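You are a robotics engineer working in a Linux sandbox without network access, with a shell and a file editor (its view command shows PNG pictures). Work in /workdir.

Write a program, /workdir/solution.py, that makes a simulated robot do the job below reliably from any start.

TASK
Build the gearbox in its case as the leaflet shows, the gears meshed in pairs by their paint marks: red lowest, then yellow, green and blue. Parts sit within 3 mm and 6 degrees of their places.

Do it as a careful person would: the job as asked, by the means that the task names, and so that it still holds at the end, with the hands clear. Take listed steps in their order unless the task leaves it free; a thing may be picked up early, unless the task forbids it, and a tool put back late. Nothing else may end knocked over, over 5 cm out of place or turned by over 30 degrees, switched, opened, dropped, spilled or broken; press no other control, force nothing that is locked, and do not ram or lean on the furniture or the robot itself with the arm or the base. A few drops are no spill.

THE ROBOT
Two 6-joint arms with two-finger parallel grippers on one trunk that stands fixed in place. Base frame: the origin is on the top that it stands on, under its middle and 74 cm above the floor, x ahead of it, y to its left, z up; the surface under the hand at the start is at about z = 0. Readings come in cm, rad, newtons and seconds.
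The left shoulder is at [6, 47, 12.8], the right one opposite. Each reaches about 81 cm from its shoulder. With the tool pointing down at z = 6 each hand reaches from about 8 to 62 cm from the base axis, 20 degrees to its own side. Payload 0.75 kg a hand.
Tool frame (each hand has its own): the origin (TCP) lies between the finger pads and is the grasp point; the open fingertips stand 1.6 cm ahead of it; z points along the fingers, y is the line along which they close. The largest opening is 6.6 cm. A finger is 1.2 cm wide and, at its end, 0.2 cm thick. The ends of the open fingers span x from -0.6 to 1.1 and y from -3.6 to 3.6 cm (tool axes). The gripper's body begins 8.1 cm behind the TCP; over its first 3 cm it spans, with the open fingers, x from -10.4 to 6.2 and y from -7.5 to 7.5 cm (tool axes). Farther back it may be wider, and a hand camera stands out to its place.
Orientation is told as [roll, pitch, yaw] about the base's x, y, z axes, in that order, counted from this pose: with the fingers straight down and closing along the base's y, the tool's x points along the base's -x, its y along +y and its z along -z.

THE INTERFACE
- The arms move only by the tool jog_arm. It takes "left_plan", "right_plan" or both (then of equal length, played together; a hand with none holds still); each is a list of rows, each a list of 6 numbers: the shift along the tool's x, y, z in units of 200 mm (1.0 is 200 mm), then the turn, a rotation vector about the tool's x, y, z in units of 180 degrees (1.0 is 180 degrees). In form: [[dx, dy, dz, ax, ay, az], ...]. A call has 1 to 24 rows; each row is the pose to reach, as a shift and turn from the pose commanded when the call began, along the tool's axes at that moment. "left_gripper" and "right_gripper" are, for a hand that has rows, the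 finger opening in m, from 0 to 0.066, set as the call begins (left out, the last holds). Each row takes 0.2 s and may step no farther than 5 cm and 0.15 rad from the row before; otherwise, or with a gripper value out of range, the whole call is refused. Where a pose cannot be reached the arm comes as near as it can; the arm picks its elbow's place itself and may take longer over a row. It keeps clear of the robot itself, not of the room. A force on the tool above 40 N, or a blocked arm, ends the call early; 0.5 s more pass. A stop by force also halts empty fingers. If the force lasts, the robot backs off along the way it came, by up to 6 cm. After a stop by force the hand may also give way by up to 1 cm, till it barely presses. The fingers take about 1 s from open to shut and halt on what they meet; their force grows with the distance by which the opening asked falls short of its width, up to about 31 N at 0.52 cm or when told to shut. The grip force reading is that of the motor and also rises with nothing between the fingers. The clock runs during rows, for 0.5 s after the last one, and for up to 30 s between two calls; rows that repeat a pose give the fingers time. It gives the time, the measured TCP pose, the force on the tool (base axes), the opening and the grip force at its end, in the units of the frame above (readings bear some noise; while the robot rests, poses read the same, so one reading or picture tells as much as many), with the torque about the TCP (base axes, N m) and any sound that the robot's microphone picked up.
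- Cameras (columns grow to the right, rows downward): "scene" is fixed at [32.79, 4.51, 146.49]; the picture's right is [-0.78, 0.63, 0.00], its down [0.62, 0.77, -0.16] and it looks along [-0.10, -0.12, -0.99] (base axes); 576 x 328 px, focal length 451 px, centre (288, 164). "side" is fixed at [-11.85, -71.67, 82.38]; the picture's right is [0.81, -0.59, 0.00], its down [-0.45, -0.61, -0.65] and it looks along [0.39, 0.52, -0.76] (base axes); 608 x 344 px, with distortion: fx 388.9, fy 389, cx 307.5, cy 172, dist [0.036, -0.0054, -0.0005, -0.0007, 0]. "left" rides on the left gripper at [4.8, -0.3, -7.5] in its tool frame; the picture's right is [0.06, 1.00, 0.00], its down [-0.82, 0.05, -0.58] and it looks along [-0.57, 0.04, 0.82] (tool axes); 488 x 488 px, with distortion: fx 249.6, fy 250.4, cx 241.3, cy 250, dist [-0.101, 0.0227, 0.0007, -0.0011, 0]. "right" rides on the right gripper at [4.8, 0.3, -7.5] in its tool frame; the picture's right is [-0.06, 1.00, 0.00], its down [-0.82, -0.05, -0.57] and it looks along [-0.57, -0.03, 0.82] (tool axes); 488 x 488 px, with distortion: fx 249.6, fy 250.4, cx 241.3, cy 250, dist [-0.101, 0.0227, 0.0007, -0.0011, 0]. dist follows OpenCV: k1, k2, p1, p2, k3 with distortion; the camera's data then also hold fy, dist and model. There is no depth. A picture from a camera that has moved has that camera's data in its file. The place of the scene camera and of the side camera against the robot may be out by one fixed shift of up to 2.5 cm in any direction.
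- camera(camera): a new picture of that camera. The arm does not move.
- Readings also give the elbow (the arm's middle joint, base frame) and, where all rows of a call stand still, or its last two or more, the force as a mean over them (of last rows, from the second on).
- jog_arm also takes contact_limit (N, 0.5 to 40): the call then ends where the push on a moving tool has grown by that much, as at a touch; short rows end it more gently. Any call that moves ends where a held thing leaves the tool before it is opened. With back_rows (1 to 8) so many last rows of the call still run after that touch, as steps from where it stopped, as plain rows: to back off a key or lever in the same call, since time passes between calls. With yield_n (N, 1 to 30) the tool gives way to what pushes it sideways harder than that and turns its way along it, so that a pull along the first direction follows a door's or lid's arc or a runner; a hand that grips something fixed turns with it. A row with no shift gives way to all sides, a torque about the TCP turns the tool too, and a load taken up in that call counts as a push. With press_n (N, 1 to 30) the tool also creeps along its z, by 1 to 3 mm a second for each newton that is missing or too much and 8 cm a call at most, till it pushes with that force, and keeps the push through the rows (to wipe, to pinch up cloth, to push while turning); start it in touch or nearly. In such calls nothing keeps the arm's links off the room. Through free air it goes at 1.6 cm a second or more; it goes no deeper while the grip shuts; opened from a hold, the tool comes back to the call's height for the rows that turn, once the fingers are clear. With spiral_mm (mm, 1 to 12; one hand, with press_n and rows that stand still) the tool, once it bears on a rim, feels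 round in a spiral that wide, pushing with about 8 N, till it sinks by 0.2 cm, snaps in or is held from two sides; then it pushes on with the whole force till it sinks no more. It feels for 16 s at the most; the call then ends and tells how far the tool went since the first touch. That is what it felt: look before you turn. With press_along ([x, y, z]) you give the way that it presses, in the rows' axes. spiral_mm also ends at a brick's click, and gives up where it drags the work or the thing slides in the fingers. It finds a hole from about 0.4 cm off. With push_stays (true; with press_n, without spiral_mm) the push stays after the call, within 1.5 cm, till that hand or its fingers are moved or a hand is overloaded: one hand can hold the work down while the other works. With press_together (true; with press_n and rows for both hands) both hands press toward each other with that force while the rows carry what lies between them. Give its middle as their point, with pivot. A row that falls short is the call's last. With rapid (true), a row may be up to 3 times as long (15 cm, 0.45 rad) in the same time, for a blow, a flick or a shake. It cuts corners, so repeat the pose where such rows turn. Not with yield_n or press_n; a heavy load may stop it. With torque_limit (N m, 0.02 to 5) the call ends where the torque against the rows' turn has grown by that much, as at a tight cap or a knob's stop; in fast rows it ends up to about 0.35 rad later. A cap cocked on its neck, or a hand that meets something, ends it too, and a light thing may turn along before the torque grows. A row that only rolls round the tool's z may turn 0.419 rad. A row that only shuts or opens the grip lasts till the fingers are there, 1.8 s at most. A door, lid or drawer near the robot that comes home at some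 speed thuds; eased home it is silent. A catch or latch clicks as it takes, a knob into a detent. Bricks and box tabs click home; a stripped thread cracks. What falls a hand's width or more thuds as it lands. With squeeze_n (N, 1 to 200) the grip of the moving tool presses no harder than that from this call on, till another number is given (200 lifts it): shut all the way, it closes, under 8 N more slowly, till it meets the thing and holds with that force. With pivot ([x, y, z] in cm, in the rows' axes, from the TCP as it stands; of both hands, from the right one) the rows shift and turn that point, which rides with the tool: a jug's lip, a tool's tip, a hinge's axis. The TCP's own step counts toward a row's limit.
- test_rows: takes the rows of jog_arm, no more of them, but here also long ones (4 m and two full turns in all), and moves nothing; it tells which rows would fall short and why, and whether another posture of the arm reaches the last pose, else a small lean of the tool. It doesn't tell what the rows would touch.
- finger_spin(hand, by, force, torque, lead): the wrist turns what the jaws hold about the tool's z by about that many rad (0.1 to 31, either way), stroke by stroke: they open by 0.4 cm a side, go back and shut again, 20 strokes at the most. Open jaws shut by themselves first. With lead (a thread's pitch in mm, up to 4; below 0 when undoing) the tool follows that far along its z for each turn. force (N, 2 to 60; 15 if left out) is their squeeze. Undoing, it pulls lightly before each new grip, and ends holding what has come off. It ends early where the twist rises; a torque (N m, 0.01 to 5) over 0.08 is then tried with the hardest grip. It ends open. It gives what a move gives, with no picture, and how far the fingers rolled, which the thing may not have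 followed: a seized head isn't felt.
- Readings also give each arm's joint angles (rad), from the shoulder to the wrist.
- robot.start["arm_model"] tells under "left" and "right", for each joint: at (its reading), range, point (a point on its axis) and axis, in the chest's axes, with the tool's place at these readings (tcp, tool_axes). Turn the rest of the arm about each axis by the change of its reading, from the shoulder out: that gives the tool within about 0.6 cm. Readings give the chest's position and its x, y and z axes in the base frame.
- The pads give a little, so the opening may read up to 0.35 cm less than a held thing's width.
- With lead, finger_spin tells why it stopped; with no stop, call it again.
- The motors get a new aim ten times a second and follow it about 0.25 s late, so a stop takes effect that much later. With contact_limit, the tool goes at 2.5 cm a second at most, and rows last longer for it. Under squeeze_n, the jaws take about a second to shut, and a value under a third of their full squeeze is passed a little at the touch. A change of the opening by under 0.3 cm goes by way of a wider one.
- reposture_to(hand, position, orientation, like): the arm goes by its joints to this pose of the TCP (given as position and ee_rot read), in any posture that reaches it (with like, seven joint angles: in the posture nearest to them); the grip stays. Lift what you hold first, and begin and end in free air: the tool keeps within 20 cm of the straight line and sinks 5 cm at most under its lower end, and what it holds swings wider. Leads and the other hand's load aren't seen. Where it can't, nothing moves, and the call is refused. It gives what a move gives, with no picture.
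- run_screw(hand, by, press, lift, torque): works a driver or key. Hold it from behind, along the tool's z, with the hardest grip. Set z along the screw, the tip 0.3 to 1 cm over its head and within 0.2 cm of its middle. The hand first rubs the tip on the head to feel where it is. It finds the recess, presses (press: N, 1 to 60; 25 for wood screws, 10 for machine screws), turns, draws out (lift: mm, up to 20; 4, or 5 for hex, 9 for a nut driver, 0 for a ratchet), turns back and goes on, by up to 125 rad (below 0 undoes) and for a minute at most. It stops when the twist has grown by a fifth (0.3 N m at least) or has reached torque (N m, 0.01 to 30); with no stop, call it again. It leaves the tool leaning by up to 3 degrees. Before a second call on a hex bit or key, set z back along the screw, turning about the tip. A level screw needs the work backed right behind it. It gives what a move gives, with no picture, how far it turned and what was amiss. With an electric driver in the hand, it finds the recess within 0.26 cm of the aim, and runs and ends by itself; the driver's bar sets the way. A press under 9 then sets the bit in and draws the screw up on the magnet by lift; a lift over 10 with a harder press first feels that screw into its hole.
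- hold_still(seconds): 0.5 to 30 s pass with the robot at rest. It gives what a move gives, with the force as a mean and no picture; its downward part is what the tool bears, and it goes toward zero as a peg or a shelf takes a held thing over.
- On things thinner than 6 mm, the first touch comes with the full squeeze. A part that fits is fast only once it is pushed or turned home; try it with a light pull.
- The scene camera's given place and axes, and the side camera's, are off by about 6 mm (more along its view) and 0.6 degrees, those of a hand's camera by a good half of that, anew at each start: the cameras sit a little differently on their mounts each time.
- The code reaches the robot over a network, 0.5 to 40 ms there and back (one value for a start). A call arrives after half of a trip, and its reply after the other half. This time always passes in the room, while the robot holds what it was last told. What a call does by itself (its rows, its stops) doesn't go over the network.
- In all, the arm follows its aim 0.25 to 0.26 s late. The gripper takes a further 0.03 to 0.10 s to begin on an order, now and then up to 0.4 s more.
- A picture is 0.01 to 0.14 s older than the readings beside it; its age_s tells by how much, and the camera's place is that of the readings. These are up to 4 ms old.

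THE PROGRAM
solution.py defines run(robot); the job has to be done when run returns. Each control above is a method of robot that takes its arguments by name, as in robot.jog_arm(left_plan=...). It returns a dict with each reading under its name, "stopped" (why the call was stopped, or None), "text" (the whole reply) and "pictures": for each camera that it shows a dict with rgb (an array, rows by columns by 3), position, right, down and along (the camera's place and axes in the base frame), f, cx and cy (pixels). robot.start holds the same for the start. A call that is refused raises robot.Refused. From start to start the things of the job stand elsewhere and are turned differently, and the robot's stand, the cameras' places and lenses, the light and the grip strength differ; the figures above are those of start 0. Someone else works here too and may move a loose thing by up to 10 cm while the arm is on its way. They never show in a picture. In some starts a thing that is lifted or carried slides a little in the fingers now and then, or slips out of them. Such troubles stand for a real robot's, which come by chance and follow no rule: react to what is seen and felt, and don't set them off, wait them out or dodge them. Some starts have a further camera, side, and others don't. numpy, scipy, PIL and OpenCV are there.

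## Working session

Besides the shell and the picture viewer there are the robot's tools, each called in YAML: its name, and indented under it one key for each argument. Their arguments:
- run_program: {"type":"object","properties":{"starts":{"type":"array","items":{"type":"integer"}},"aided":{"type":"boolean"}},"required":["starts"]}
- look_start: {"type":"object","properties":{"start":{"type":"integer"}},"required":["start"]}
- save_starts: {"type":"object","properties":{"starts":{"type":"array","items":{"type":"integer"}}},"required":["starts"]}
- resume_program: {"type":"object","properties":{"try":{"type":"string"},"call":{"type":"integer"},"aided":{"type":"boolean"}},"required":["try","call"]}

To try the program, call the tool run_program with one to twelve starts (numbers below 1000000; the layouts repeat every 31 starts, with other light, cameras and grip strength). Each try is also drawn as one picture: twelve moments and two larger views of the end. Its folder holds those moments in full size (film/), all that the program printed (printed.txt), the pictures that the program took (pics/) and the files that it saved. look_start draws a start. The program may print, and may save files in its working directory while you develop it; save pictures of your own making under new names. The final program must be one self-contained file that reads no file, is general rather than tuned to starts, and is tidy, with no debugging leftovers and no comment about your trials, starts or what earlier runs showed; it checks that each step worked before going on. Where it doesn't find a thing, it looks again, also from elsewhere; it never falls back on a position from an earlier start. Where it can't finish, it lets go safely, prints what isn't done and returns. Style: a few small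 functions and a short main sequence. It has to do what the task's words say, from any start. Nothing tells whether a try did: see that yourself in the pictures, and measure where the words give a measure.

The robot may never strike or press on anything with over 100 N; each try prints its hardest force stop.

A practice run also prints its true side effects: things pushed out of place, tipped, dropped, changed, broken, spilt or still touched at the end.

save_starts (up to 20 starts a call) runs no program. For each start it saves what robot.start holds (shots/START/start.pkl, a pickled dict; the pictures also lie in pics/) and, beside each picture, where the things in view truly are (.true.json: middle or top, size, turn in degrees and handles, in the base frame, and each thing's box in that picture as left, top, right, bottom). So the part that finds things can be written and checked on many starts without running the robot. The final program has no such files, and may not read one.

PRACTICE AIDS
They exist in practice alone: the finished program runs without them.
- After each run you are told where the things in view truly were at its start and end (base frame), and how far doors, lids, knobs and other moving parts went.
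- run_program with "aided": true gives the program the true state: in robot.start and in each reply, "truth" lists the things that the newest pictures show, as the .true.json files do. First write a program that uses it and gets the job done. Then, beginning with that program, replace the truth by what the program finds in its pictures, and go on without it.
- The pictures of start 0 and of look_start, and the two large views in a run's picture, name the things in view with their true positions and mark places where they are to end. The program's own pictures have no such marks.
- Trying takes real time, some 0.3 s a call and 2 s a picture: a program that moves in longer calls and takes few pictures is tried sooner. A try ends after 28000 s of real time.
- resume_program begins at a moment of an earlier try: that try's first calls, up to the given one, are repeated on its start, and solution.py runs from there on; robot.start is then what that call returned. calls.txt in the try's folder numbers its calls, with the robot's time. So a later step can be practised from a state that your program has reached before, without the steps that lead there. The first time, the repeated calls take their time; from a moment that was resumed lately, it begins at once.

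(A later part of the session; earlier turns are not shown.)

run_program:
  starts: [31,32,34,38,39,45,47,50,52,57,59,61]
  aided: true

```text
start 31: the program ran to its end; ended at 845 s after 584 calls; force stops 0; side effects: none; picture: runs/014_start31/film.png
truly, at the start (base frame, cm): small ball bearing middle [20.1, 4.8, 0.6], turned 76.0 degrees; input shaft middle [40.7, 5.2, 7.0], turned -89.0 degrees; red marked input gear middle [19.2, -3.1, 0.9], turned -32.0 degrees; yellow marked input gear middle [18.2, 16.2, 0.9], turned -136.0 degrees; green marked input gear middle [25.7, 21.5, 0.9], turned 75.0 degrees; blue marked input gear middle [7.8, 21.5, 0.9], turned -61.0 degrees; small shaft washer middle [26.4, 32.8, 1.5], turned -92.0 degrees; large ball bearing middle [20.3, -54.0, 0.6], turned 87.0 degrees; output shaft middle [33.0, -28.9, 6.4], turned -89.0 degrees; red marked output gear middle [16.0, -34.8, 0.9], turned 20.0 degrees; yellow marked output gear middle [28.4, -39.9, 0.9], turned 45.0 degrees; green marked output gear middle [14.1, -23.5, 0.9], turned 168.0 degrees; blue marked output gear middle [24.2, -21.2, 0.9], turned 103.0 degrees; large shaft washer middle [42.3, -52.6, 1.5], turned -99.0 degrees; selector drum middle [32.7, 9.6, 5.1], turned 167.0 degrees; bearing plate middle [46.3, -38.0, 0.5], turned 122.0 degrees
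truly, at the end (base frame, cm): small ball bearing middle [16.4, -8.1, 0.6], turned 30.0 degrees; input shaft middle [40.7, 5.2, 7.0], turned -89.0 degrees; red marked input gear middle [19.2, -3.1, 0.9], turned -32.0 degrees; yellow marked input gear middle [18.2, 16.2, 0.9], turned -136.0 degrees; green marked input gear middle [25.7, 21.5, 0.9], turned 75.0 degrees; blue marked input gear middle [7.8, 21.5, 0.9], turned -61.0 degrees; small shaft washer middle [26.4, 32.8, 1.5], turned -92.0 degrees; large ball bearing middle [20.3, -54.0, 0.6], turned 87.0 degrees; output shaft middle [33.0, -28.9, 6.4], turned -89.0 degrees; red marked output gear middle [16.0, -34.8, 0.9], turned 20.0 degrees; yellow marked output gear middle [28.4, -39.9, 0.9], turned 45.0 degrees; green marked output gear middle [14.1, -23.5, 0.9], turned 168.0 degrees; blue marked output gear middle [24.2, -21.2, 0.9], turned 103.0 degrees; large shaft washer middle [42.3, -52.6, 1.5], turned -99.0 degrees; selector drum middle [32.7, 9.6, 5.1], turned 167.0 degrees; bearing plate middle [46.3, -38.0, 0.5], turned 122.0 degrees

start 32: the program ran to its end; ended at 777 s after 526 calls; force stops 2, the hardest at 46 N; side effects: none; picture: runs/014_start32/film.png
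truly, at the start (base frame, cm): small ball bearing middle [30.7, 28.1, 0.6], turned -133.0 degrees; input shaft middle [46.7, 26.8, 7.0], turned -99.0 degrees; red marked input gear middle [21.8, 10.3, 0.9], turned -119.0 degrees; yellow marked input gear middle [12.5, 27.6, 0.9], turned -95.0 degrees; green marked input gear middle [38.9, 34.0, 0.9], turned -79.0 degrees; blue marked input gear middle [28.0, 35.2, 0.9], turned 171.0 degrees; small shaft washer middle [28.0, 46.3, 1.5], turned -97.0 degrees; large ball bearing middle [54.3, -35.4, 0.6], turned -167.0 degrees; output shaft middle [49.1, -18.9, 6.4], turned -88.0 degrees; red marked output gear middle [27.0, -28.1, 0.9], turned -165.0 degrees; yellow marked output gear middle [39.7, -26.2, 0.9], turned 67.0 degrees; green marked output gear middle [20.7, -4.2, 0.9], turned 16.0 degrees; blue marked output gear middle [43.1, -10.6, 0.9], turned -54.0 degrees; large shaft washer middle [28.7, -36.9, 1.5], turned -60.0 degrees; selector drum middle [21.4, 3.5, 5.1], turned 124.0 degrees; bearing plate middle [46.5, -46.7, 0.5], turned 1.0 degrees
truly, at the end (base frame, cm): small ball bearing middle [40.2, 23.7, 0.6], turned 63.0 degrees; input shaft middle [47.7, 27.0, 7.0], turned -97.0 degrees; red marked input gear middle [21.8, 10.3, 0.9], turned -119.0 degrees; yellow marked input gear middle [12.5, 27.6, 0.9], turned -95.0 degrees; green marked input gear middle [38.9, 34.0, 0.9], turned -79.0 degrees; blue marked input gear middle [28.0, 35.2, 0.9], turned 171.0 degrees; small shaft washer middle [28.0, 46.3, 1.5], turned -97.0 degrees; large ball bearing middle [54.3, -35.4, 0.6], turned -167.0 degrees; output shaft middle [49.1, -18.9, 6.4], turned -88.0 degrees; red marked output gear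 middle [27.4, -27.6, 0.9], turned -160.0 degrees; yellow marked output gear middle [39.7, -26.2, 0.9], turned 67.0 degrees; green marked output gear middle [20.7, -4.2, 0.9], turned 16.0 degrees; blue marked output gear middle [43.1, -10.6, 0.9], turned -54.0 degrees; large shaft washer middle [28.7, -36.9, 1.5], turned -60.0 degrees; selector drum middle [21.4, 3.5, 5.1], turned 124.0 degrees; bearing plate middle [46.5, -46.7, 0.5], turned 1.0 degrees

start 34: the program ran to its end; ended at 761 s after 514 calls; force stops 0; side effects: none; picture: runs/014_start34/film.png
truly, at the start (base frame, cm): small ball bearing middle [25.3, 11.9, 0.6], turned 147.0 degrees; input shaft middle [52.2, 21.1, 7.0], turned -79.0 degrees; red marked input gear middle [39.6, 27.4, 0.9], turned -135.0 degrees; yellow marked input gear middle [15.9, 14.4, 0.9], turned -110.0 degrees; green marked input gear middle [29.2, 34.6, 0.9], turned 1.0 degrees; blue marked input gear middle [22.0, 36.1, 0.9], turned -75.0 degrees; small shaft washer middle [38.1, 36.4, 1.5], turned -104.0 degrees; large ball bearing middle [45.1, -18.2, 0.6], turned 18.0 degrees; output shaft middle [54.7, -10.2, 6.4], turned -87.0 degrees; red marked output gear middle [17.2, -25.0, 0.9], turned 51.0 degrees; yellow marked output gear middle [33.6, -22.9, 0.9], turned -59.0 degrees; green marked output gear middle [22.5, -2.6, 0.9], turned -140.0 degrees; blue marked output gear middle [37.3, -10.8, 0.9], turned -22.0 degrees; large shaft washer middle [42.1, -25.8, 1.5], turned -90.0 degrees; selector drum middle [65.5, 49.6, 5.1], turned -77.0 degrees; bearing plate middle [68.8, -22.9, 0.5], turned 111.0 degrees
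truly, at the end (base frame, cm): small ball bearing middle [31.9, 8.3, 0.6], turned 13.0 degrees; input shaft middle [52.2, 21.1, 7.0], turned -79.0 degrees; red marked input gear middle [39.6, 27.4, 0.9], turned -135.0 degrees; yellow marked input gear middle [15.9, 14.4, 0.9], turned -110.0 degrees; green marked input gear middle [29.2, 34.6, 0.9], turned 1.0 degrees; blue marked input gear middle [22.0, 36.1, 0.9], turned -75.0 degrees; small shaft washer middle [38.1, 36.4, 1.5], turned -104.0 degrees; large ball bearing middle [45.1, -18.2, 0.6], turned 18.0 degrees; output shaft middle [54.7, -10.2, 6.4], turned -87.0 degrees; red marked output gear middle [17.2, -25.0, 0.9], turned 51.0 degrees; yellow marked output gear middle [33.6, -22.9, 0.9], turned -59.0 degrees; green marked output gear middle [22.5, -2.6, 0.9], turned -140.0 degrees; blue marked output gear middle [37.3, -10.8, 0.9], turned -22.0 degrees; large shaft washer middle [42.1, -25.8, 1.5], turned -90.0 degrees; selector drum middle [65.5, 49.6, 5.1], turned -77.0 degrees; bearing plate middle [68.8, -22.9, 0.5], turned 111.0 degrees

start 38: the program ran to its end; ended at 1397 s after 986 calls; force stops 0; side effects: none; picture: runs/014_start38/film.png
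truly, at the start (base frame, cm): small ball bearing middle [17.7, 11.6, 0.6], turned -25.0 degrees; input shaft middle [45.9, 17.6, 7.0], turned -81.0 degrees; red marked input gear middle [24.5, 10.7, 0.9], turned -50.0 degrees; yellow marked input gear middle [32.1, 27.6, 0.9], turned -69.0 degrees; green marked input gear middle [43.1, 28.7, 0.9], turned -2.0 degrees; blue marked input gear middle [22.2, 35.6, 0.9], turned -171.0 degrees; small shaft washer middle [32.3, 41.0, 1.5], turned -71.0 degrees; large ball bearing middle [56.3, -28.3, 0.6], turned 170.0 degrees; output shaft middle [51.0, -18.2, 6.4], turned -87.0 degrees; red marked output gear middle [17.0, -14.8, 0.9], turned 132.0 degrees; yellow marked output gear middle [25.5, -26.7, 0.9], turned 138.0 degrees; green marked output gear middle [25.3, -2.8, 0.9], turned 128.0 degrees; blue marked output gear middle [40.0, -17.3, 0.9], turned 132.0 degrees; large shaft washer middle [33.3, -30.2, 1.5], turned -88.0 degrees; selector drum middle [11.2, 34.7, 5.1], turned -155.0 degrees; bearing plate middle [35.2, -47.3, 0.5], turned 87.0 degrees
truly, at the end (base frame, cm): small ball bearing middle [37.0, 7.2, 4.7], turned -58.0 degrees; input shaft middle [45.9, 17.6, 7.0], turned -81.0 degrees; red marked input gear middle [24.5, 10.7, 0.9], turned -50.0 degrees; yellow marked input gear middle [32.1, 27.6, 0.9], turned -69.0 degrees; green marked input gear middle [43.1, 28.7, 0.9], turned -2.0 degrees; blue marked input gear middle [22.2, 35.6, 0.9], turned -171.0 degrees; small shaft washer middle [32.3, 41.0, 1.5], turned -71.0 degrees; large ball bearing middle [36.9, 2.6, 5.1], turned -136.0 degrees; output shaft middle [35.2, -23.1, 6.0], turned -94.0 degrees; red marked output gear middle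 [17.0, -14.8, 0.9], turned 132.0 degrees; yellow marked output gear middle [25.5, -26.7, 0.9], turned 138.0 degrees; green marked output gear middle [25.3, -2.8, 0.9], turned 128.0 degrees; blue marked output gear middle [29.0, -20.3, 0.9], turned -169.0 degrees; large shaft washer middle [33.3, -30.2, 1.5], turned -88.0 degrees; selector drum middle [11.2, 34.7, 5.1], turned -155.0 degrees; bearing plate middle [35.2, -47.3, 0.5], turned 87.0 degrees

start 39: the program ran to its end; ended at 365 s after 249 calls; force stops 0; side effects: none; picture: runs/014_start39/film.png
truly, at the start (base frame, cm): small ball bearing middle [21.4, 43.8, 0.6], turned 94.0 degrees; input shaft middle [50.9, 11.5, 7.0], turned -87.0 degrees; red marked input gear middle [39.2, 20.3, 0.9], turned -34.0 degrees; yellow marked input gear middle [34.2, 10.2, 0.9], turned 62.0 degrees; green marked input gear middle [35.1, 31.1, 0.9], turned 86.0 degrees; blue marked input gear middle [24.6, 30.0, 0.9], turned 147.0 degrees; small shaft washer middle [45.7, 40.3, 1.5], turned -90.0 degrees; large ball bearing middle [48.5, -47.3, 0.6], turned -146.0 degrees; output shaft middle [51.7, -12.8, 6.4], turned -109.0 degrees; red marked output gear middle [22.1, -34.6, 0.9], turned 88.0 degrees; yellow marked output gear middle [46.5, -25.2, 0.9], turned -55.0 degrees; green marked output gear middle [14.4, -11.2, 0.9], turned -32.0 degrees; blue marked output gear middle [37.9, -15.9, 0.9], turned 87.0 degrees; large shaft washer middle [30.3, -31.9, 1.5], turned -78.0 degrees; selector drum middle [16.5, 7.8, 5.1], turned -124.0 degrees; bearing plate middle [58.7, -26.3, 0.5], turned 22.0 degrees
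truly, at the end (base frame, cm): small ball bearing middle [17.9, -6.1, 0.6], turned 40.0 degrees; input shaft middle [50.9, 11.5, 7.0], turned -87.0 degrees; red marked input gear middle [39.2, 20.3, 0.9], turned -34.0 degrees; yellow marked input gear middle [34.2, 10.2, 0.9], turned 62.0 degrees; green marked input gear middle [35.1, 31.1, 0.9], turned 86.0 degrees; blue marked input gear middle [24.6, 30.0, 0.9], turned 147.0 degrees; small shaft washer middle [45.7, 40.3, 1.5], turned -90.0 degrees; large ball bearing middle [48.5, -47.3, 0.6], turned -146.0 degrees; output shaft middle [51.7, -12.8, 6.4], turned -109.0 degrees; red marked output gear middle [22.1, -34.6, 0.9], turned 88.0 degrees; yellow marked output gear middle [46.5, -25.2, 0.9], turned -55.0 degrees; green marked output gear middle [14.4, -11.2, 0.9], turned -32.0 degrees; blue marked output gear middle [37.9, -15.9, 0.9], turned 87.0 degrees; large shaft washer middle [30.3, -31.9, 1.5], turned -78.0 degrees; selector drum middle [16.5, 7.8, 5.1], turned -124.0 degrees; bearing plate middle [58.7, -26.3, 0.5], turned 22.0 degrees

start 45: the program ran to its end; ended at 883 s after 623 calls; force stops 1, the hardest at 40 N; side effects: none; picture: runs/014_start45/film.png
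truly, at the start (base frame, cm): small ball bearing middle [57.9, 25.5, 0.6], turned -37.0 degrees; input shaft middle [49.3, 1.5, 7.0], turned -99.0 degrees; red marked input gear middle [35.2, 4.4, 0.9], turned -67.0 degrees; yellow marked input gear middle [26.5, -1.0, 0.9], turned -126.0 degrees; green marked input gear middle [37.8, 17.7, 0.9], turned 46.0 degrees; blue marked input gear middle [23.7, 16.3, 0.9], turned -68.0 degrees; small shaft washer middle [40.3, 26.3, 1.5], turned -88.0 degrees; large ball bearing middle [26.8, -56.1, 0.6], turned -45.0 degrees; output shaft middle [50.7, -32.2, 6.4], turned -97.0 degrees; red marked output gear middle [14.6, -29.0, 0.9], turned 104.0 degrees; yellow marked output gear middle [30.9, -33.8, 0.9], turned 73.0 degrees; green marked output gear middle [20.1, -15.7, 0.9], turned -49.0 degrees; blue marked output gear middle [38.8, -25.5, 0.9], turned -79.0 degrees; large shaft washer middle [37.7, -49.3, 1.5], turned -91.0 degrees; selector drum middle [36.3, 36.9, 5.1], turned -14.0 degrees; bearing plate middle [52.9, -45.2, 0.5], turned -179.0 degrees
truly, at the end (base frame, cm): small ball bearing middle [38.1, -8.1, 5.3], turned -88.0 degrees; input shaft middle [49.3, 1.5, 7.0], turned -101.0 degrees; red marked input gear middle [35.2, 4.4, 0.9], turned -67.0 degrees; yellow marked input gear middle [26.5, -1.0, 0.9], turned -126.0 degrees; green marked input gear middle [37.8, 17.7, 0.9], turned 46.0 degrees; blue marked input gear middle [23.7, 16.3, 0.9], turned -68.0 degrees; small shaft washer middle [40.3, 26.3, 1.5], turned -88.0 degrees; large ball bearing middle [37.0, -12.2, 4.7], turned -105.0 degrees; output shaft middle [13.5, -17.3, 6.0], turned 5.0 degrees; red marked output gear middle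 [14.6, -29.0, 0.9], turned 104.0 degrees; yellow marked output gear middle [30.9, -33.8, 0.9], turned 73.0 degrees; green marked output gear middle [20.1, -15.7, 0.9], turned -49.0 degrees; blue marked output gear middle [38.8, -25.5, 0.9], turned -79.0 degrees; large shaft washer middle [37.7, -49.3, 1.5], turned -91.0 degrees; selector drum middle [36.3, 36.9, 5.1], turned -14.0 degrees; bearing plate middle [52.9, -45.2, 0.5], turned -179.0 degrees

start 47: the program ran to its end; ended at 550 s after 377 calls; force stops 0; side effects: none; picture: runs/014_start47/film.png
truly, at the start (base frame, cm): small ball bearing middle [34.7, 28.0, 0.6], turned -174.0 degrees; input shaft middle [51.3, 12.3, 7.0], turned -79.0 degrees; red marked input gear middle [31.5, 12.9, 0.9], turned -100.0 degrees; yellow marked input gear middle [17.1, 11.3, 0.9], turned -48.0 degrees; green marked input gear middle [36.8, 21.0, 0.9], turned 82.0 degrees; blue marked input gear middle [21.2, 27.0, 0.9], turned 59.0 degrees; small shaft washer middle [48.2, 42.2, 1.5], turned -93.0 degrees; large ball bearing middle [35.0, -36.4, 0.6], turned -49.0 degrees; output shaft middle [53.8, -19.9, 6.4], turned -68.0 degrees; red marked output gear middle [15.9, -20.1, 0.9], turned -58.0 degrees; yellow marked output gear middle [42.0, -27.7, 0.9], turned -145.0 degrees; green marked output gear middle [25.2, -12.2, 0.9], turned 99.0 degrees; blue marked output gear middle [42.4, -18.9, 0.9], turned 30.0 degrees; large shaft washer middle [48.0, -41.7, 1.5], turned -77.0 degrees; selector drum middle [66.7, 27.5, 5.1], turned 59.0 degrees; bearing plate middle [59.4, -34.2, 0.5], turned 104.0 degrees
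truly, at the end (base frame, cm): small ball bearing middle [40.4, 3.0, 5.3], turned 174.0 degrees; input shaft middle [51.3, 12.3, 7.0], turned -79.0 degrees; red marked input gear middle [31.5, 12.9, 0.9], turned -100.0 degrees; yellow marked input gear middle [17.1, 11.3, 0.9], turned -48.0 degrees; green marked input gear middle [36.8, 21.0, 0.9], turned 82.0 degrees; blue marked input gear middle [21.2, 27.0, 0.9], turned 59.0 degrees; small shaft washer middle [48.2, 42.2, 1.5], turned -93.0 degrees; large ball bearing middle [35.0, -36.4, 0.6], turned -49.0 degrees; output shaft middle [53.8, -19.9, 6.4], turned -68.0 degrees; red marked output gear middle [15.9, -20.1, 0.9], turned -58.0 degrees; yellow marked output gear middle [42.0, -27.7, 0.9], turned -145.0 degrees; green marked output gear middle [25.2, -12.2, 0.9], turned 99.0 degrees; blue marked output gear middle [42.4, -18.9, 0.9], turned 30.0 degrees; large shaft washer middle [48.0, -41.7, 1.5], turned -77.0 degrees; selector drum middle [66.7, 27.5, 5.1], turned 59.0 degrees; bearing plate middle [59.4, -34.2, 0.5], turned 104.0 degrees

start 50: the program ran to its end; ended at 685 s after 466 calls; force stops 1, the hardest at 48 N; side effects: none; picture: runs/014_start50/film.png
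truly, at the start (base frame, cm): small ball bearing middle [12.6, 15.7, 0.6], turned 20.0 degrees; input shaft middle [40.0, 21.8, 7.0], turned -127.0 degrees; red marked input gear middle [39.5, 11.7, 0.9], turned -84.0 degrees; yellow marked input gear middle [19.3, 3.4, 0.9], turned 3.0 degrees; green marked input gear middle [23.6, 24.7, 0.9], turned 120.0 degrees; blue marked input gear middle [14.8, 29.2, 0.9], turned 38.0 degrees; small shaft washer middle [31.5, 37.1, 1.5], turned -126.0 degrees; large ball bearing middle [35.7, -29.7, 0.6], turned -176.0 degrees; output shaft middle [39.0, -18.8, 6.4], turned -108.0 degrees; red marked output gear middle [12.0, -28.6, 0.9], turned 150.0 degrees; yellow marked output gear middle [55.1, -31.7, 0.9], turned -105.0 degrees; green marked output gear middle [22.4, -21.7, 0.9], turned -107.0 degrees; blue marked output gear middle [44.5, -30.8, 0.9], turned 114.0 degrees; large shaft washer middle [27.6, -39.9, 1.5], turned -79.0 degrees; selector drum middle [53.5, 31.7, 5.1], turned 66.0 degrees; bearing plate middle [15.5, -9.0, 0.5], turned 18.0 degrees
truly, at the end (base frame, cm): small ball bearing middle [32.0, 2.2, 4.7], turned 6.0 degrees; input shaft middle [40.0, 21.8, 7.0], turned -127.0 degrees; red marked input gear middle [39.5, 11.7, 0.9], turned -84.0 degrees; yellow marked input gear middle [19.3, 3.4, 0.9], turned 3.0 degrees; green marked input gear middle [23.6, 24.7, 0.9], turned 120.0 degrees; blue marked input gear middle [14.8, 29.2, 0.9], turned 38.0 degrees; small shaft washer middle [31.5, 37.1, 1.5], turned -126.0 degrees; large ball bearing middle [35.7, -29.7, 0.6], turned -176.0 degrees; output shaft middle [39.0, -18.8, 6.4], turned -108.0 degrees; red marked output gear middle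 [12.0, -28.6, 0.9], turned 150.0 degrees; yellow marked output gear middle [55.1, -31.7, 0.9], turned -105.0 degrees; green marked output gear middle [22.4, -21.7, 0.9], turned -107.0 degrees; blue marked output gear middle [44.5, -30.8, 0.9], turned 114.0 degrees; large shaft washer middle [27.6, -39.9, 1.5], turned -79.0 degrees; selector drum middle [53.5, 31.7, 5.1], turned 66.0 degrees; bearing plate middle [15.5, -9.0, 0.5], turned 18.0 degrees

start 52: the program ran to its end; ended at 198 s after 118 calls; force stops 2, the hardest at 41 N; side effects: gb input bearing is still touched; picture: runs/014_start52/film.png
truly, at the start (base frame, cm): small ball bearing middle [33.8, 46.4, 0.6], turned 30.0 degrees; input shaft middle [27.8, 27.7, 7.0], turned -96.0 degrees; red marked input gear middle [25.6, 16.5, 0.9], turned -63.0 degrees; yellow marked input gear middle [15.2, 18.2, 0.9], turned -66.0 degrees; green marked input gear middle [19.9, 32.8, 0.9], turned 91.0 degrees; blue marked input gear middle [4.9, 29.7, 0.9], turned 146.0 degrees; large ball bearing middle [19.8, -39.4, 0.6], turned -9.0 degrees; output shaft middle [39.6, -15.6, 6.4], turned -66.0 degrees; red marked output gear middle [9.8, -29.4, 0.9], turned -71.0 degrees; yellow marked output gear middle [19.6, -18.7, 0.9], turned -77.0 degrees; green marked output gear middle [21.0, -29.4, 0.9], turned 29.0 degrees; blue marked output gear middle [28.6, -20.8, 0.9], turned -21.0 degrees; large shaft washer middle [28.6, -31.2, 1.5], turned -87.0 degrees; selector drum middle [53.0, 27.8, 5.1], turned 9.0 degrees; bearing plate middle [41.8, -34.8, 0.5], turned -146.0 degrees; shaft block middle [27.8, 27.7, 1.5], turned -96.0 degrees
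truly, at the end (base frame, cm): small ball bearing middle [30.0, 45.0, 21.6], turned 30.0 degrees; input shaft middle [25.8, 31.4, 7.0], turned -88.0 degrees; red marked input gear middle [25.6, 16.5, 0.9], turned -63.0 degrees; yellow marked input gear middle [15.2, 18.2, 0.9], turned -66.0 degrees; green marked input gear middle [19.9, 32.8, 0.9], turned 91.0 degrees; blue marked input gear middle [4.9, 29.7, 0.9], turned 146.0 degrees; large ball bearing middle [19.8, -39.4, 0.6], turned -9.0 degrees; output shaft middle [39.6, -15.6, 6.4], turned -66.0 degrees; red marked output gear middle [9.8, -29.4, 0.9], turned -71.0 degrees; yellow marked output gear middle [19.6, -18.7, 0.9], turned -77.0 degrees; green marked output gear middle [21.0, -29.4, 0.9], turned 29.0 degrees; blue marked output gear middle [28.6, -20.8, 0.9], turned -21.0 degrees; large shaft washer middle [28.6, -31.2, 1.5], turned -87.0 degrees; selector drum middle [53.0, 27.8, 5.1], turned 9.0 degrees; bearing plate middle [41.8, -34.8, 0.5], turned -146.0 degrees; washer rest middle [20.7, 40.0, 0.7], turned -103.0 degrees

start 57: the program ran to its end; ended at 1385 s after 988 calls; force stops 0; side effects: none; picture: runs/014_start57/film.png
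truly, at the start (base frame, cm): small ball bearing middle [53.0, 48.5, 0.6], turned 152.0 degrees; input shaft middle [58.9, 20.1, 7.0], turned -81.0 degrees; red marked input gear middle [23.9, 1.2, 0.9], turned 53.0 degrees; yellow marked input gear middle [31.9, 3.6, 0.9], turned -124.0 degrees; green marked input gear middle [42.7, 16.3, 0.9], turned 73.0 degrees; blue marked input gear middle [18.8, 11.5, 0.9], turned 118.0 degrees; small shaft washer middle [44.3, 41.5, 1.5], turned -81.0 degrees; large ball bearing middle [50.3, -49.9, 0.6], turned -80.0 degrees; output shaft middle [47.2, -21.5, 6.4], turned -107.0 degrees; red marked output gear middle [31.3, -26.0, 0.9], turned -2.0 degrees; yellow marked output gear middle [46.8, -30.8, 0.9], turned 104.0 degrees; green marked output gear middle [29.5, -16.2, 0.9], turned 73.0 degrees; blue marked output gear middle [50.8, -11.3, 0.9], turned 5.0 degrees; large shaft washer middle [41.2, -41.9, 1.5], turned -125.0 degrees; selector drum middle [23.3, 35.6, 5.1], turned 179.0 degrees; bearing plate middle [23.7, -46.6, 0.5], turned -11.0 degrees
truly, at the end (base frame, cm): small ball bearing middle [41.0, 2.9, 5.3], turned 53.0 degrees; input shaft middle [58.9, 20.1, 7.0], turned -81.0 degrees; red marked input gear middle [23.9, 1.2, 0.9], turned 53.0 degrees; yellow marked input gear middle [31.9, 3.6, 0.9], turned -124.0 degrees; green marked input gear middle [42.7, 16.3, 0.9], turned 73.0 degrees; blue marked input gear middle [18.8, 11.5, 0.9], turned 118.0 degrees; large ball bearing middle [15.7, -11.6, 0.6], turned 52.0 degrees; output shaft middle [47.2, -21.5, 6.4], turned -107.0 degrees; red marked output gear middle [31.3, -26.0, 0.9], turned -2.0 degrees; yellow marked output gear middle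 [46.8, -30.8, 0.9], turned 104.0 degrees; green marked output gear middle [29.5, -16.2, 0.9], turned 73.0 degrees; blue marked output gear middle [50.8, -11.3, 0.9], turned 5.0 degrees; large shaft washer middle [41.2, -41.9, 1.5], turned -125.0 degrees; selector drum middle [23.3, 35.6, 5.1], turned 179.0 degrees; bearing plate middle [23.7, -46.6, 0.5], turned -11.0 degrees; washer rest middle [41.2, -41.9, 0.7], turned -125.0 degrees

start 59: the program ran to its end; ended at 827 s after 573 calls; force stops 2, the hardest at 40 N; side effects: none; picture: runs/014_start59/film.png
truly, at the start (base frame, cm): small ball bearing middle [11.2, 18.1, 0.6], turned 47.0 degrees; input shaft middle [41.9, -3.6, 7.0], turned -58.0 degrees; red marked input gear middle [31.6, 4.5, 0.9], turned -170.0 degrees; yellow marked input gear middle [16.6, -6.7, 0.9], turned 74.0 degrees; green marked input gear middle [22.3, 14.1, 0.9], turned -84.0 degrees; blue marked input gear middle [9.5, 6.0, 0.9], turned -8.0 degrees; small shaft washer middle [34.5, 16.2, 1.5], turned -87.0 degrees; large ball bearing middle [42.9, -56.3, 0.6], turned -107.0 degrees; output shaft middle [44.2, -29.7, 6.4], turned -57.0 degrees; red marked output gear middle [25.2, -36.2, 0.9], turned -9.0 degrees; yellow marked output gear middle [41.1, -46.2, 0.9], turned -169.0 degrees; green marked output gear middle [21.3, -25.2, 0.9], turned 106.0 degrees; blue marked output gear middle [31.8, -28.3, 0.9], turned 165.0 degrees; large shaft washer middle [22.5, -47.7, 1.5], turned -86.0 degrees; selector drum middle [24.5, 31.6, 5.1], turned 92.0 degrees; bearing plate middle [55.0, -51.3, 0.5], turned -149.0 degrees
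truly, at the end (base frame, cm): small ball bearing middle [12.3, -18.7, 0.6], turned -180.0 degrees; input shaft middle [41.9, -3.6, 7.0], turned -58.0 degrees; red marked input gear middle [31.6, 4.5, 0.9], turned -170.0 degrees; yellow marked input gear middle [16.6, -6.7, 0.9], turned 74.0 degrees; green marked input gear middle [22.3, 14.1, 0.9], turned -84.0 degrees; blue marked input gear middle [9.5, 6.0, 0.9], turned -8.0 degrees; small shaft washer middle [34.5, 16.2, 1.5], turned -87.0 degrees; large ball bearing middle [42.9, -56.3, 0.6], turned -107.0 degrees; output shaft middle [44.2, -29.7, 6.4], turned -57.0 degrees; red marked output gear middle [25.2, -36.2, 0.9], turned -9.0 degrees; yellow marked output gear middle [41.1, -46.2, 0.9], turned -169.0 degrees; green marked output gear middle [21.3, -25.2, 0.9], turned 106.0 degrees; blue marked output gear middle [31.8, -28.3, 0.9], turned 165.0 degrees; large shaft washer middle [22.5, -47.7, 1.5], turned -86.0 degrees; selector drum middle [24.5, 31.6, 5.1], turned 92.0 degrees; bearing plate middle [55.0, -51.3, 0.5], turned -149.0 degrees

start 61: the program ran to its end; ended at 871 s after 599 calls; force stops 0; side effects: none; picture: runs/014_start61/film.png
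truly, at the start (base frame, cm): small ball bearing middle [19.1, 42.2, 0.6], turned -60.0 degrees; input shaft middle [36.5, 15.4, 7.0], turned -87.0 degrees; red marked input gear middle [18.4, 10.4, 0.9], turned 140.0 degrees; yellow marked input gear middle [15.4, 3.3, 0.9], turned -46.0 degrees; green marked input gear middle [20.3, 22.5, 0.9], turned 111.0 degrees; blue marked input gear middle [11.8, 26.2, 0.9], turned 34.0 degrees; small shaft washer middle [30.4, 43.5, 1.5], turned -114.0 degrees; large ball bearing middle [8.9, -11.6, 0.6], turned 34.0 degrees; output shaft middle [40.3, -18.1, 6.4], turned -99.0 degrees; red marked output gear middle [11.0, -34.4, 0.9], turned 126.0 degrees; yellow marked output gear middle [33.2, -30.4, 0.9], turned 164.0 degrees; green marked output gear middle [0.8, -15.7, 0.9], turned 90.0 degrees; blue marked output gear middle [21.2, -18.7, 0.9], turned 38.0 degrees; large shaft washer middle [32.5, -41.5, 1.5], turned -116.0 degrees; selector drum middle [28.5, 20.7, 5.1], turned -94.0 degrees; bearing plate middle [54.3, -36.5, 0.5], turned -44.0 degrees
truly, at the end (base frame, cm): small ball bearing middle [12.2, 13.0, 0.6], turned -47.0 degrees; input shaft middle [36.5, 15.4, 7.0], turned -87.0 degrees; red marked input gear middle [18.4, 10.4, 0.9], turned 140.0 degrees; yellow marked input gear middle [15.4, 3.3, 0.9], turned -46.0 degrees; green marked input gear middle [20.3, 22.5, 0.9], turned 111.0 degrees; blue marked input gear middle [11.8, 26.2, 0.9], turned 34.0 degrees; small shaft washer middle [30.4, 43.5, 1.5], turned -114.0 degrees; large ball bearing middle [8.9, -11.6, 0.6], turned 34.0 degrees; output shaft middle [40.3, -18.1, 6.4], turned -99.0 degrees; red marked output gear middle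 [11.0, -34.4, 0.9], turned 126.0 degrees; yellow marked output gear middle [33.2, -30.4, 0.9], turned 164.0 degrees; green marked output gear middle [0.8, -15.7, 0.9], turned 90.0 degrees; blue marked output gear middle [21.2, -18.7, 0.9], turned 38.0 degrees; large shaft washer middle [32.5, -41.5, 1.5], turned -116.0 degrees; selector drum middle [28.5, 20.7, 5.1], turned -94.0 degrees; bearing plate middle [54.3, -36.5, 0.5], turned -44.0 degrees
```

```bash
cd /workdir/runs; for d in 014_*; do echo $d $(grep -c DONE $d/out.txt) $(grep -v '^[[ ]' $d/out.txt | cut -c1-90 | uniq -c | head -5); done
```

```text
014_start31 0 1 The small ball bearing: it does not go home. 1 The small ball bearing: it is no longer where it was. 1 The small ball bearing: it does not go home. 1 The small ball bearing: it is no longer where it was. 1 The small ball bearing: it does not go home.
014_start32 0 2 The small ball bearing: it does not go home. 1 The small ball bearing: it is no longer where it was. 2 The small ball bearing: the right arm was stopped (stopped in row 4 (right hand): the forc 1 Stopped, as the small ball bearing could not be fitted. Not built in: small ball bearing,
014_start34 0 2 The small ball bearing: it does not go home. 1 The small ball bearing: the left arm was stopped (stopped in row 10 (left hand): the held 2 The small ball bearing: it is no longer where it was. 1 Stopped, as the small ball bearing could not be fitted. Not built in: small ball bearing,
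014_start38 2 4 The small ball bearing: it does not go home. 1 The output shaft: it is not to be seen in the fingers. 4 The output shaft: it is not in the fingers. 1 Stopped, as the output shaft could not be fitted. Not built in: output shaft, input shaft,
014_start39 0 1 The small ball bearing: it is no longer where it was. 1 The small ball bearing: it does not go home. 1 Stopped, as the left arm was stopped (out of reach). Not built in: small ball bearing, lar
014_start45 2 1 The large ball bearing: it does not go home. 1 The output shaft: it is not to be seen in the fingers. 1 The output shaft: it is not in the fingers. 1 The output shaft: the right arm was stopped (stopped in row 4 (right hand): the force on t 1 The output shaft: it is no longer where it was.
014_start47 1 5 The large ball bearing: it is no longer where it was. 1 Stopped, as the large ball bearing could not be fitted. Not built in: large ball bearing,
014_start50 0 1 The small ball bearing: it does not go home. 1 The small ball bearing: the left arm was stopped (stopped in row 1 (left hand): the held t 1 The small ball bearing: it is nowhere to be seen. 1 The small ball bearing: the right arm was stopped (stopped in row 4 (right hand): the forc 1 The small ball bearing: it is no longer where it was.
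014_start52 0 1 The small ball bearing: the left arm was stopped (stopped in row 4 (left hand): the force 1 Stopped, as the left arm was stopped (stopped in row 13 (left hand): the force on the tool
014_start57 1 1 The small ball bearing: it is no longer where it was. 1 The small ball bearing: it does not go home. 5 The large ball bearing: it does not go home. 1 Stopped, as the large ball bearing could not be fitted. Not built in: large ball bearing,
014_start59 0 1 The small ball bearing: the right arm was stopped (out of reach). 2 The small ball bearing: the right arm was stopped (stopped in row 1 (right hand): the forc 2 The small ball bearing: it does not go home. 1 Stopped, as the small ball bearing could not be fitted. Not built in: small ball bearing,
014_start61 0 1 The small ball bearing: the left arm was stopped (stopped in row 9 (left hand): the held t 1 The small ball bearing: no hand can take it to its place. 3 The small ball bearing: it does not go home. 1 Stopped, as the small ball bearing could not be fitted. Not built in: small ball bearing,
```

```bash
cd /workdir; ls; ls dev dev/src; wc -l dev/src/*.py; ls runs | tail -30
```

```text
dev
pics
runs
shots
solution.py
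start0
dev:
build.sh
cache.py
cal_005.pkl
calls.py
cases.pkl
chk1.py
chk2.py
chk3.py
common.py
cover.py
dry.py
errfit.py
evalfind.py
fake.py
feas.py
jfit.py
kin.py
lay.py
lib0.py
lib1.py
meas.py
mont.py
offcal.py
sfm.py
sfm_005.pkl
sol.py
spy.py
src
t.py
tagged.py
wrap.py
x1.py
x2.py
x3.py
x4.py
x5.py
x_base.py
x_cal.py
x_fit.py
x_survey.py

dev/src:
10_geometry.py
20_arm.py
30_view.py
40_case.py
45_faces.py
50_parts.py
60_plan.py
70_bench.py
80_work.py
   92 dev/src/10_geometry.py
  116 dev/src/20_arm.py
  132 dev/src/30_view.py
   83 dev/src/40_case.py
  111 dev/src/45_faces.py
  128 dev/src/50_parts.py
  133 dev/src/60_plan.py
  141 dev/src/70_bench.py
  147 dev/src/80_work.py
 1083 total
007_start3
008_start21
009_start21
010_start21
011_start21
012_start21
013_start0
013_start12
013_start14
013_start16
013_start2
013_start20
013_start23
013_start26
013_start29
013_start30
013_start5
013_start8
014_start31
014_start32
014_start34
014_start38
014_start39
014_start45
014_start47
014_start50
014_start52
014_start57
014_start59
014_start61
```

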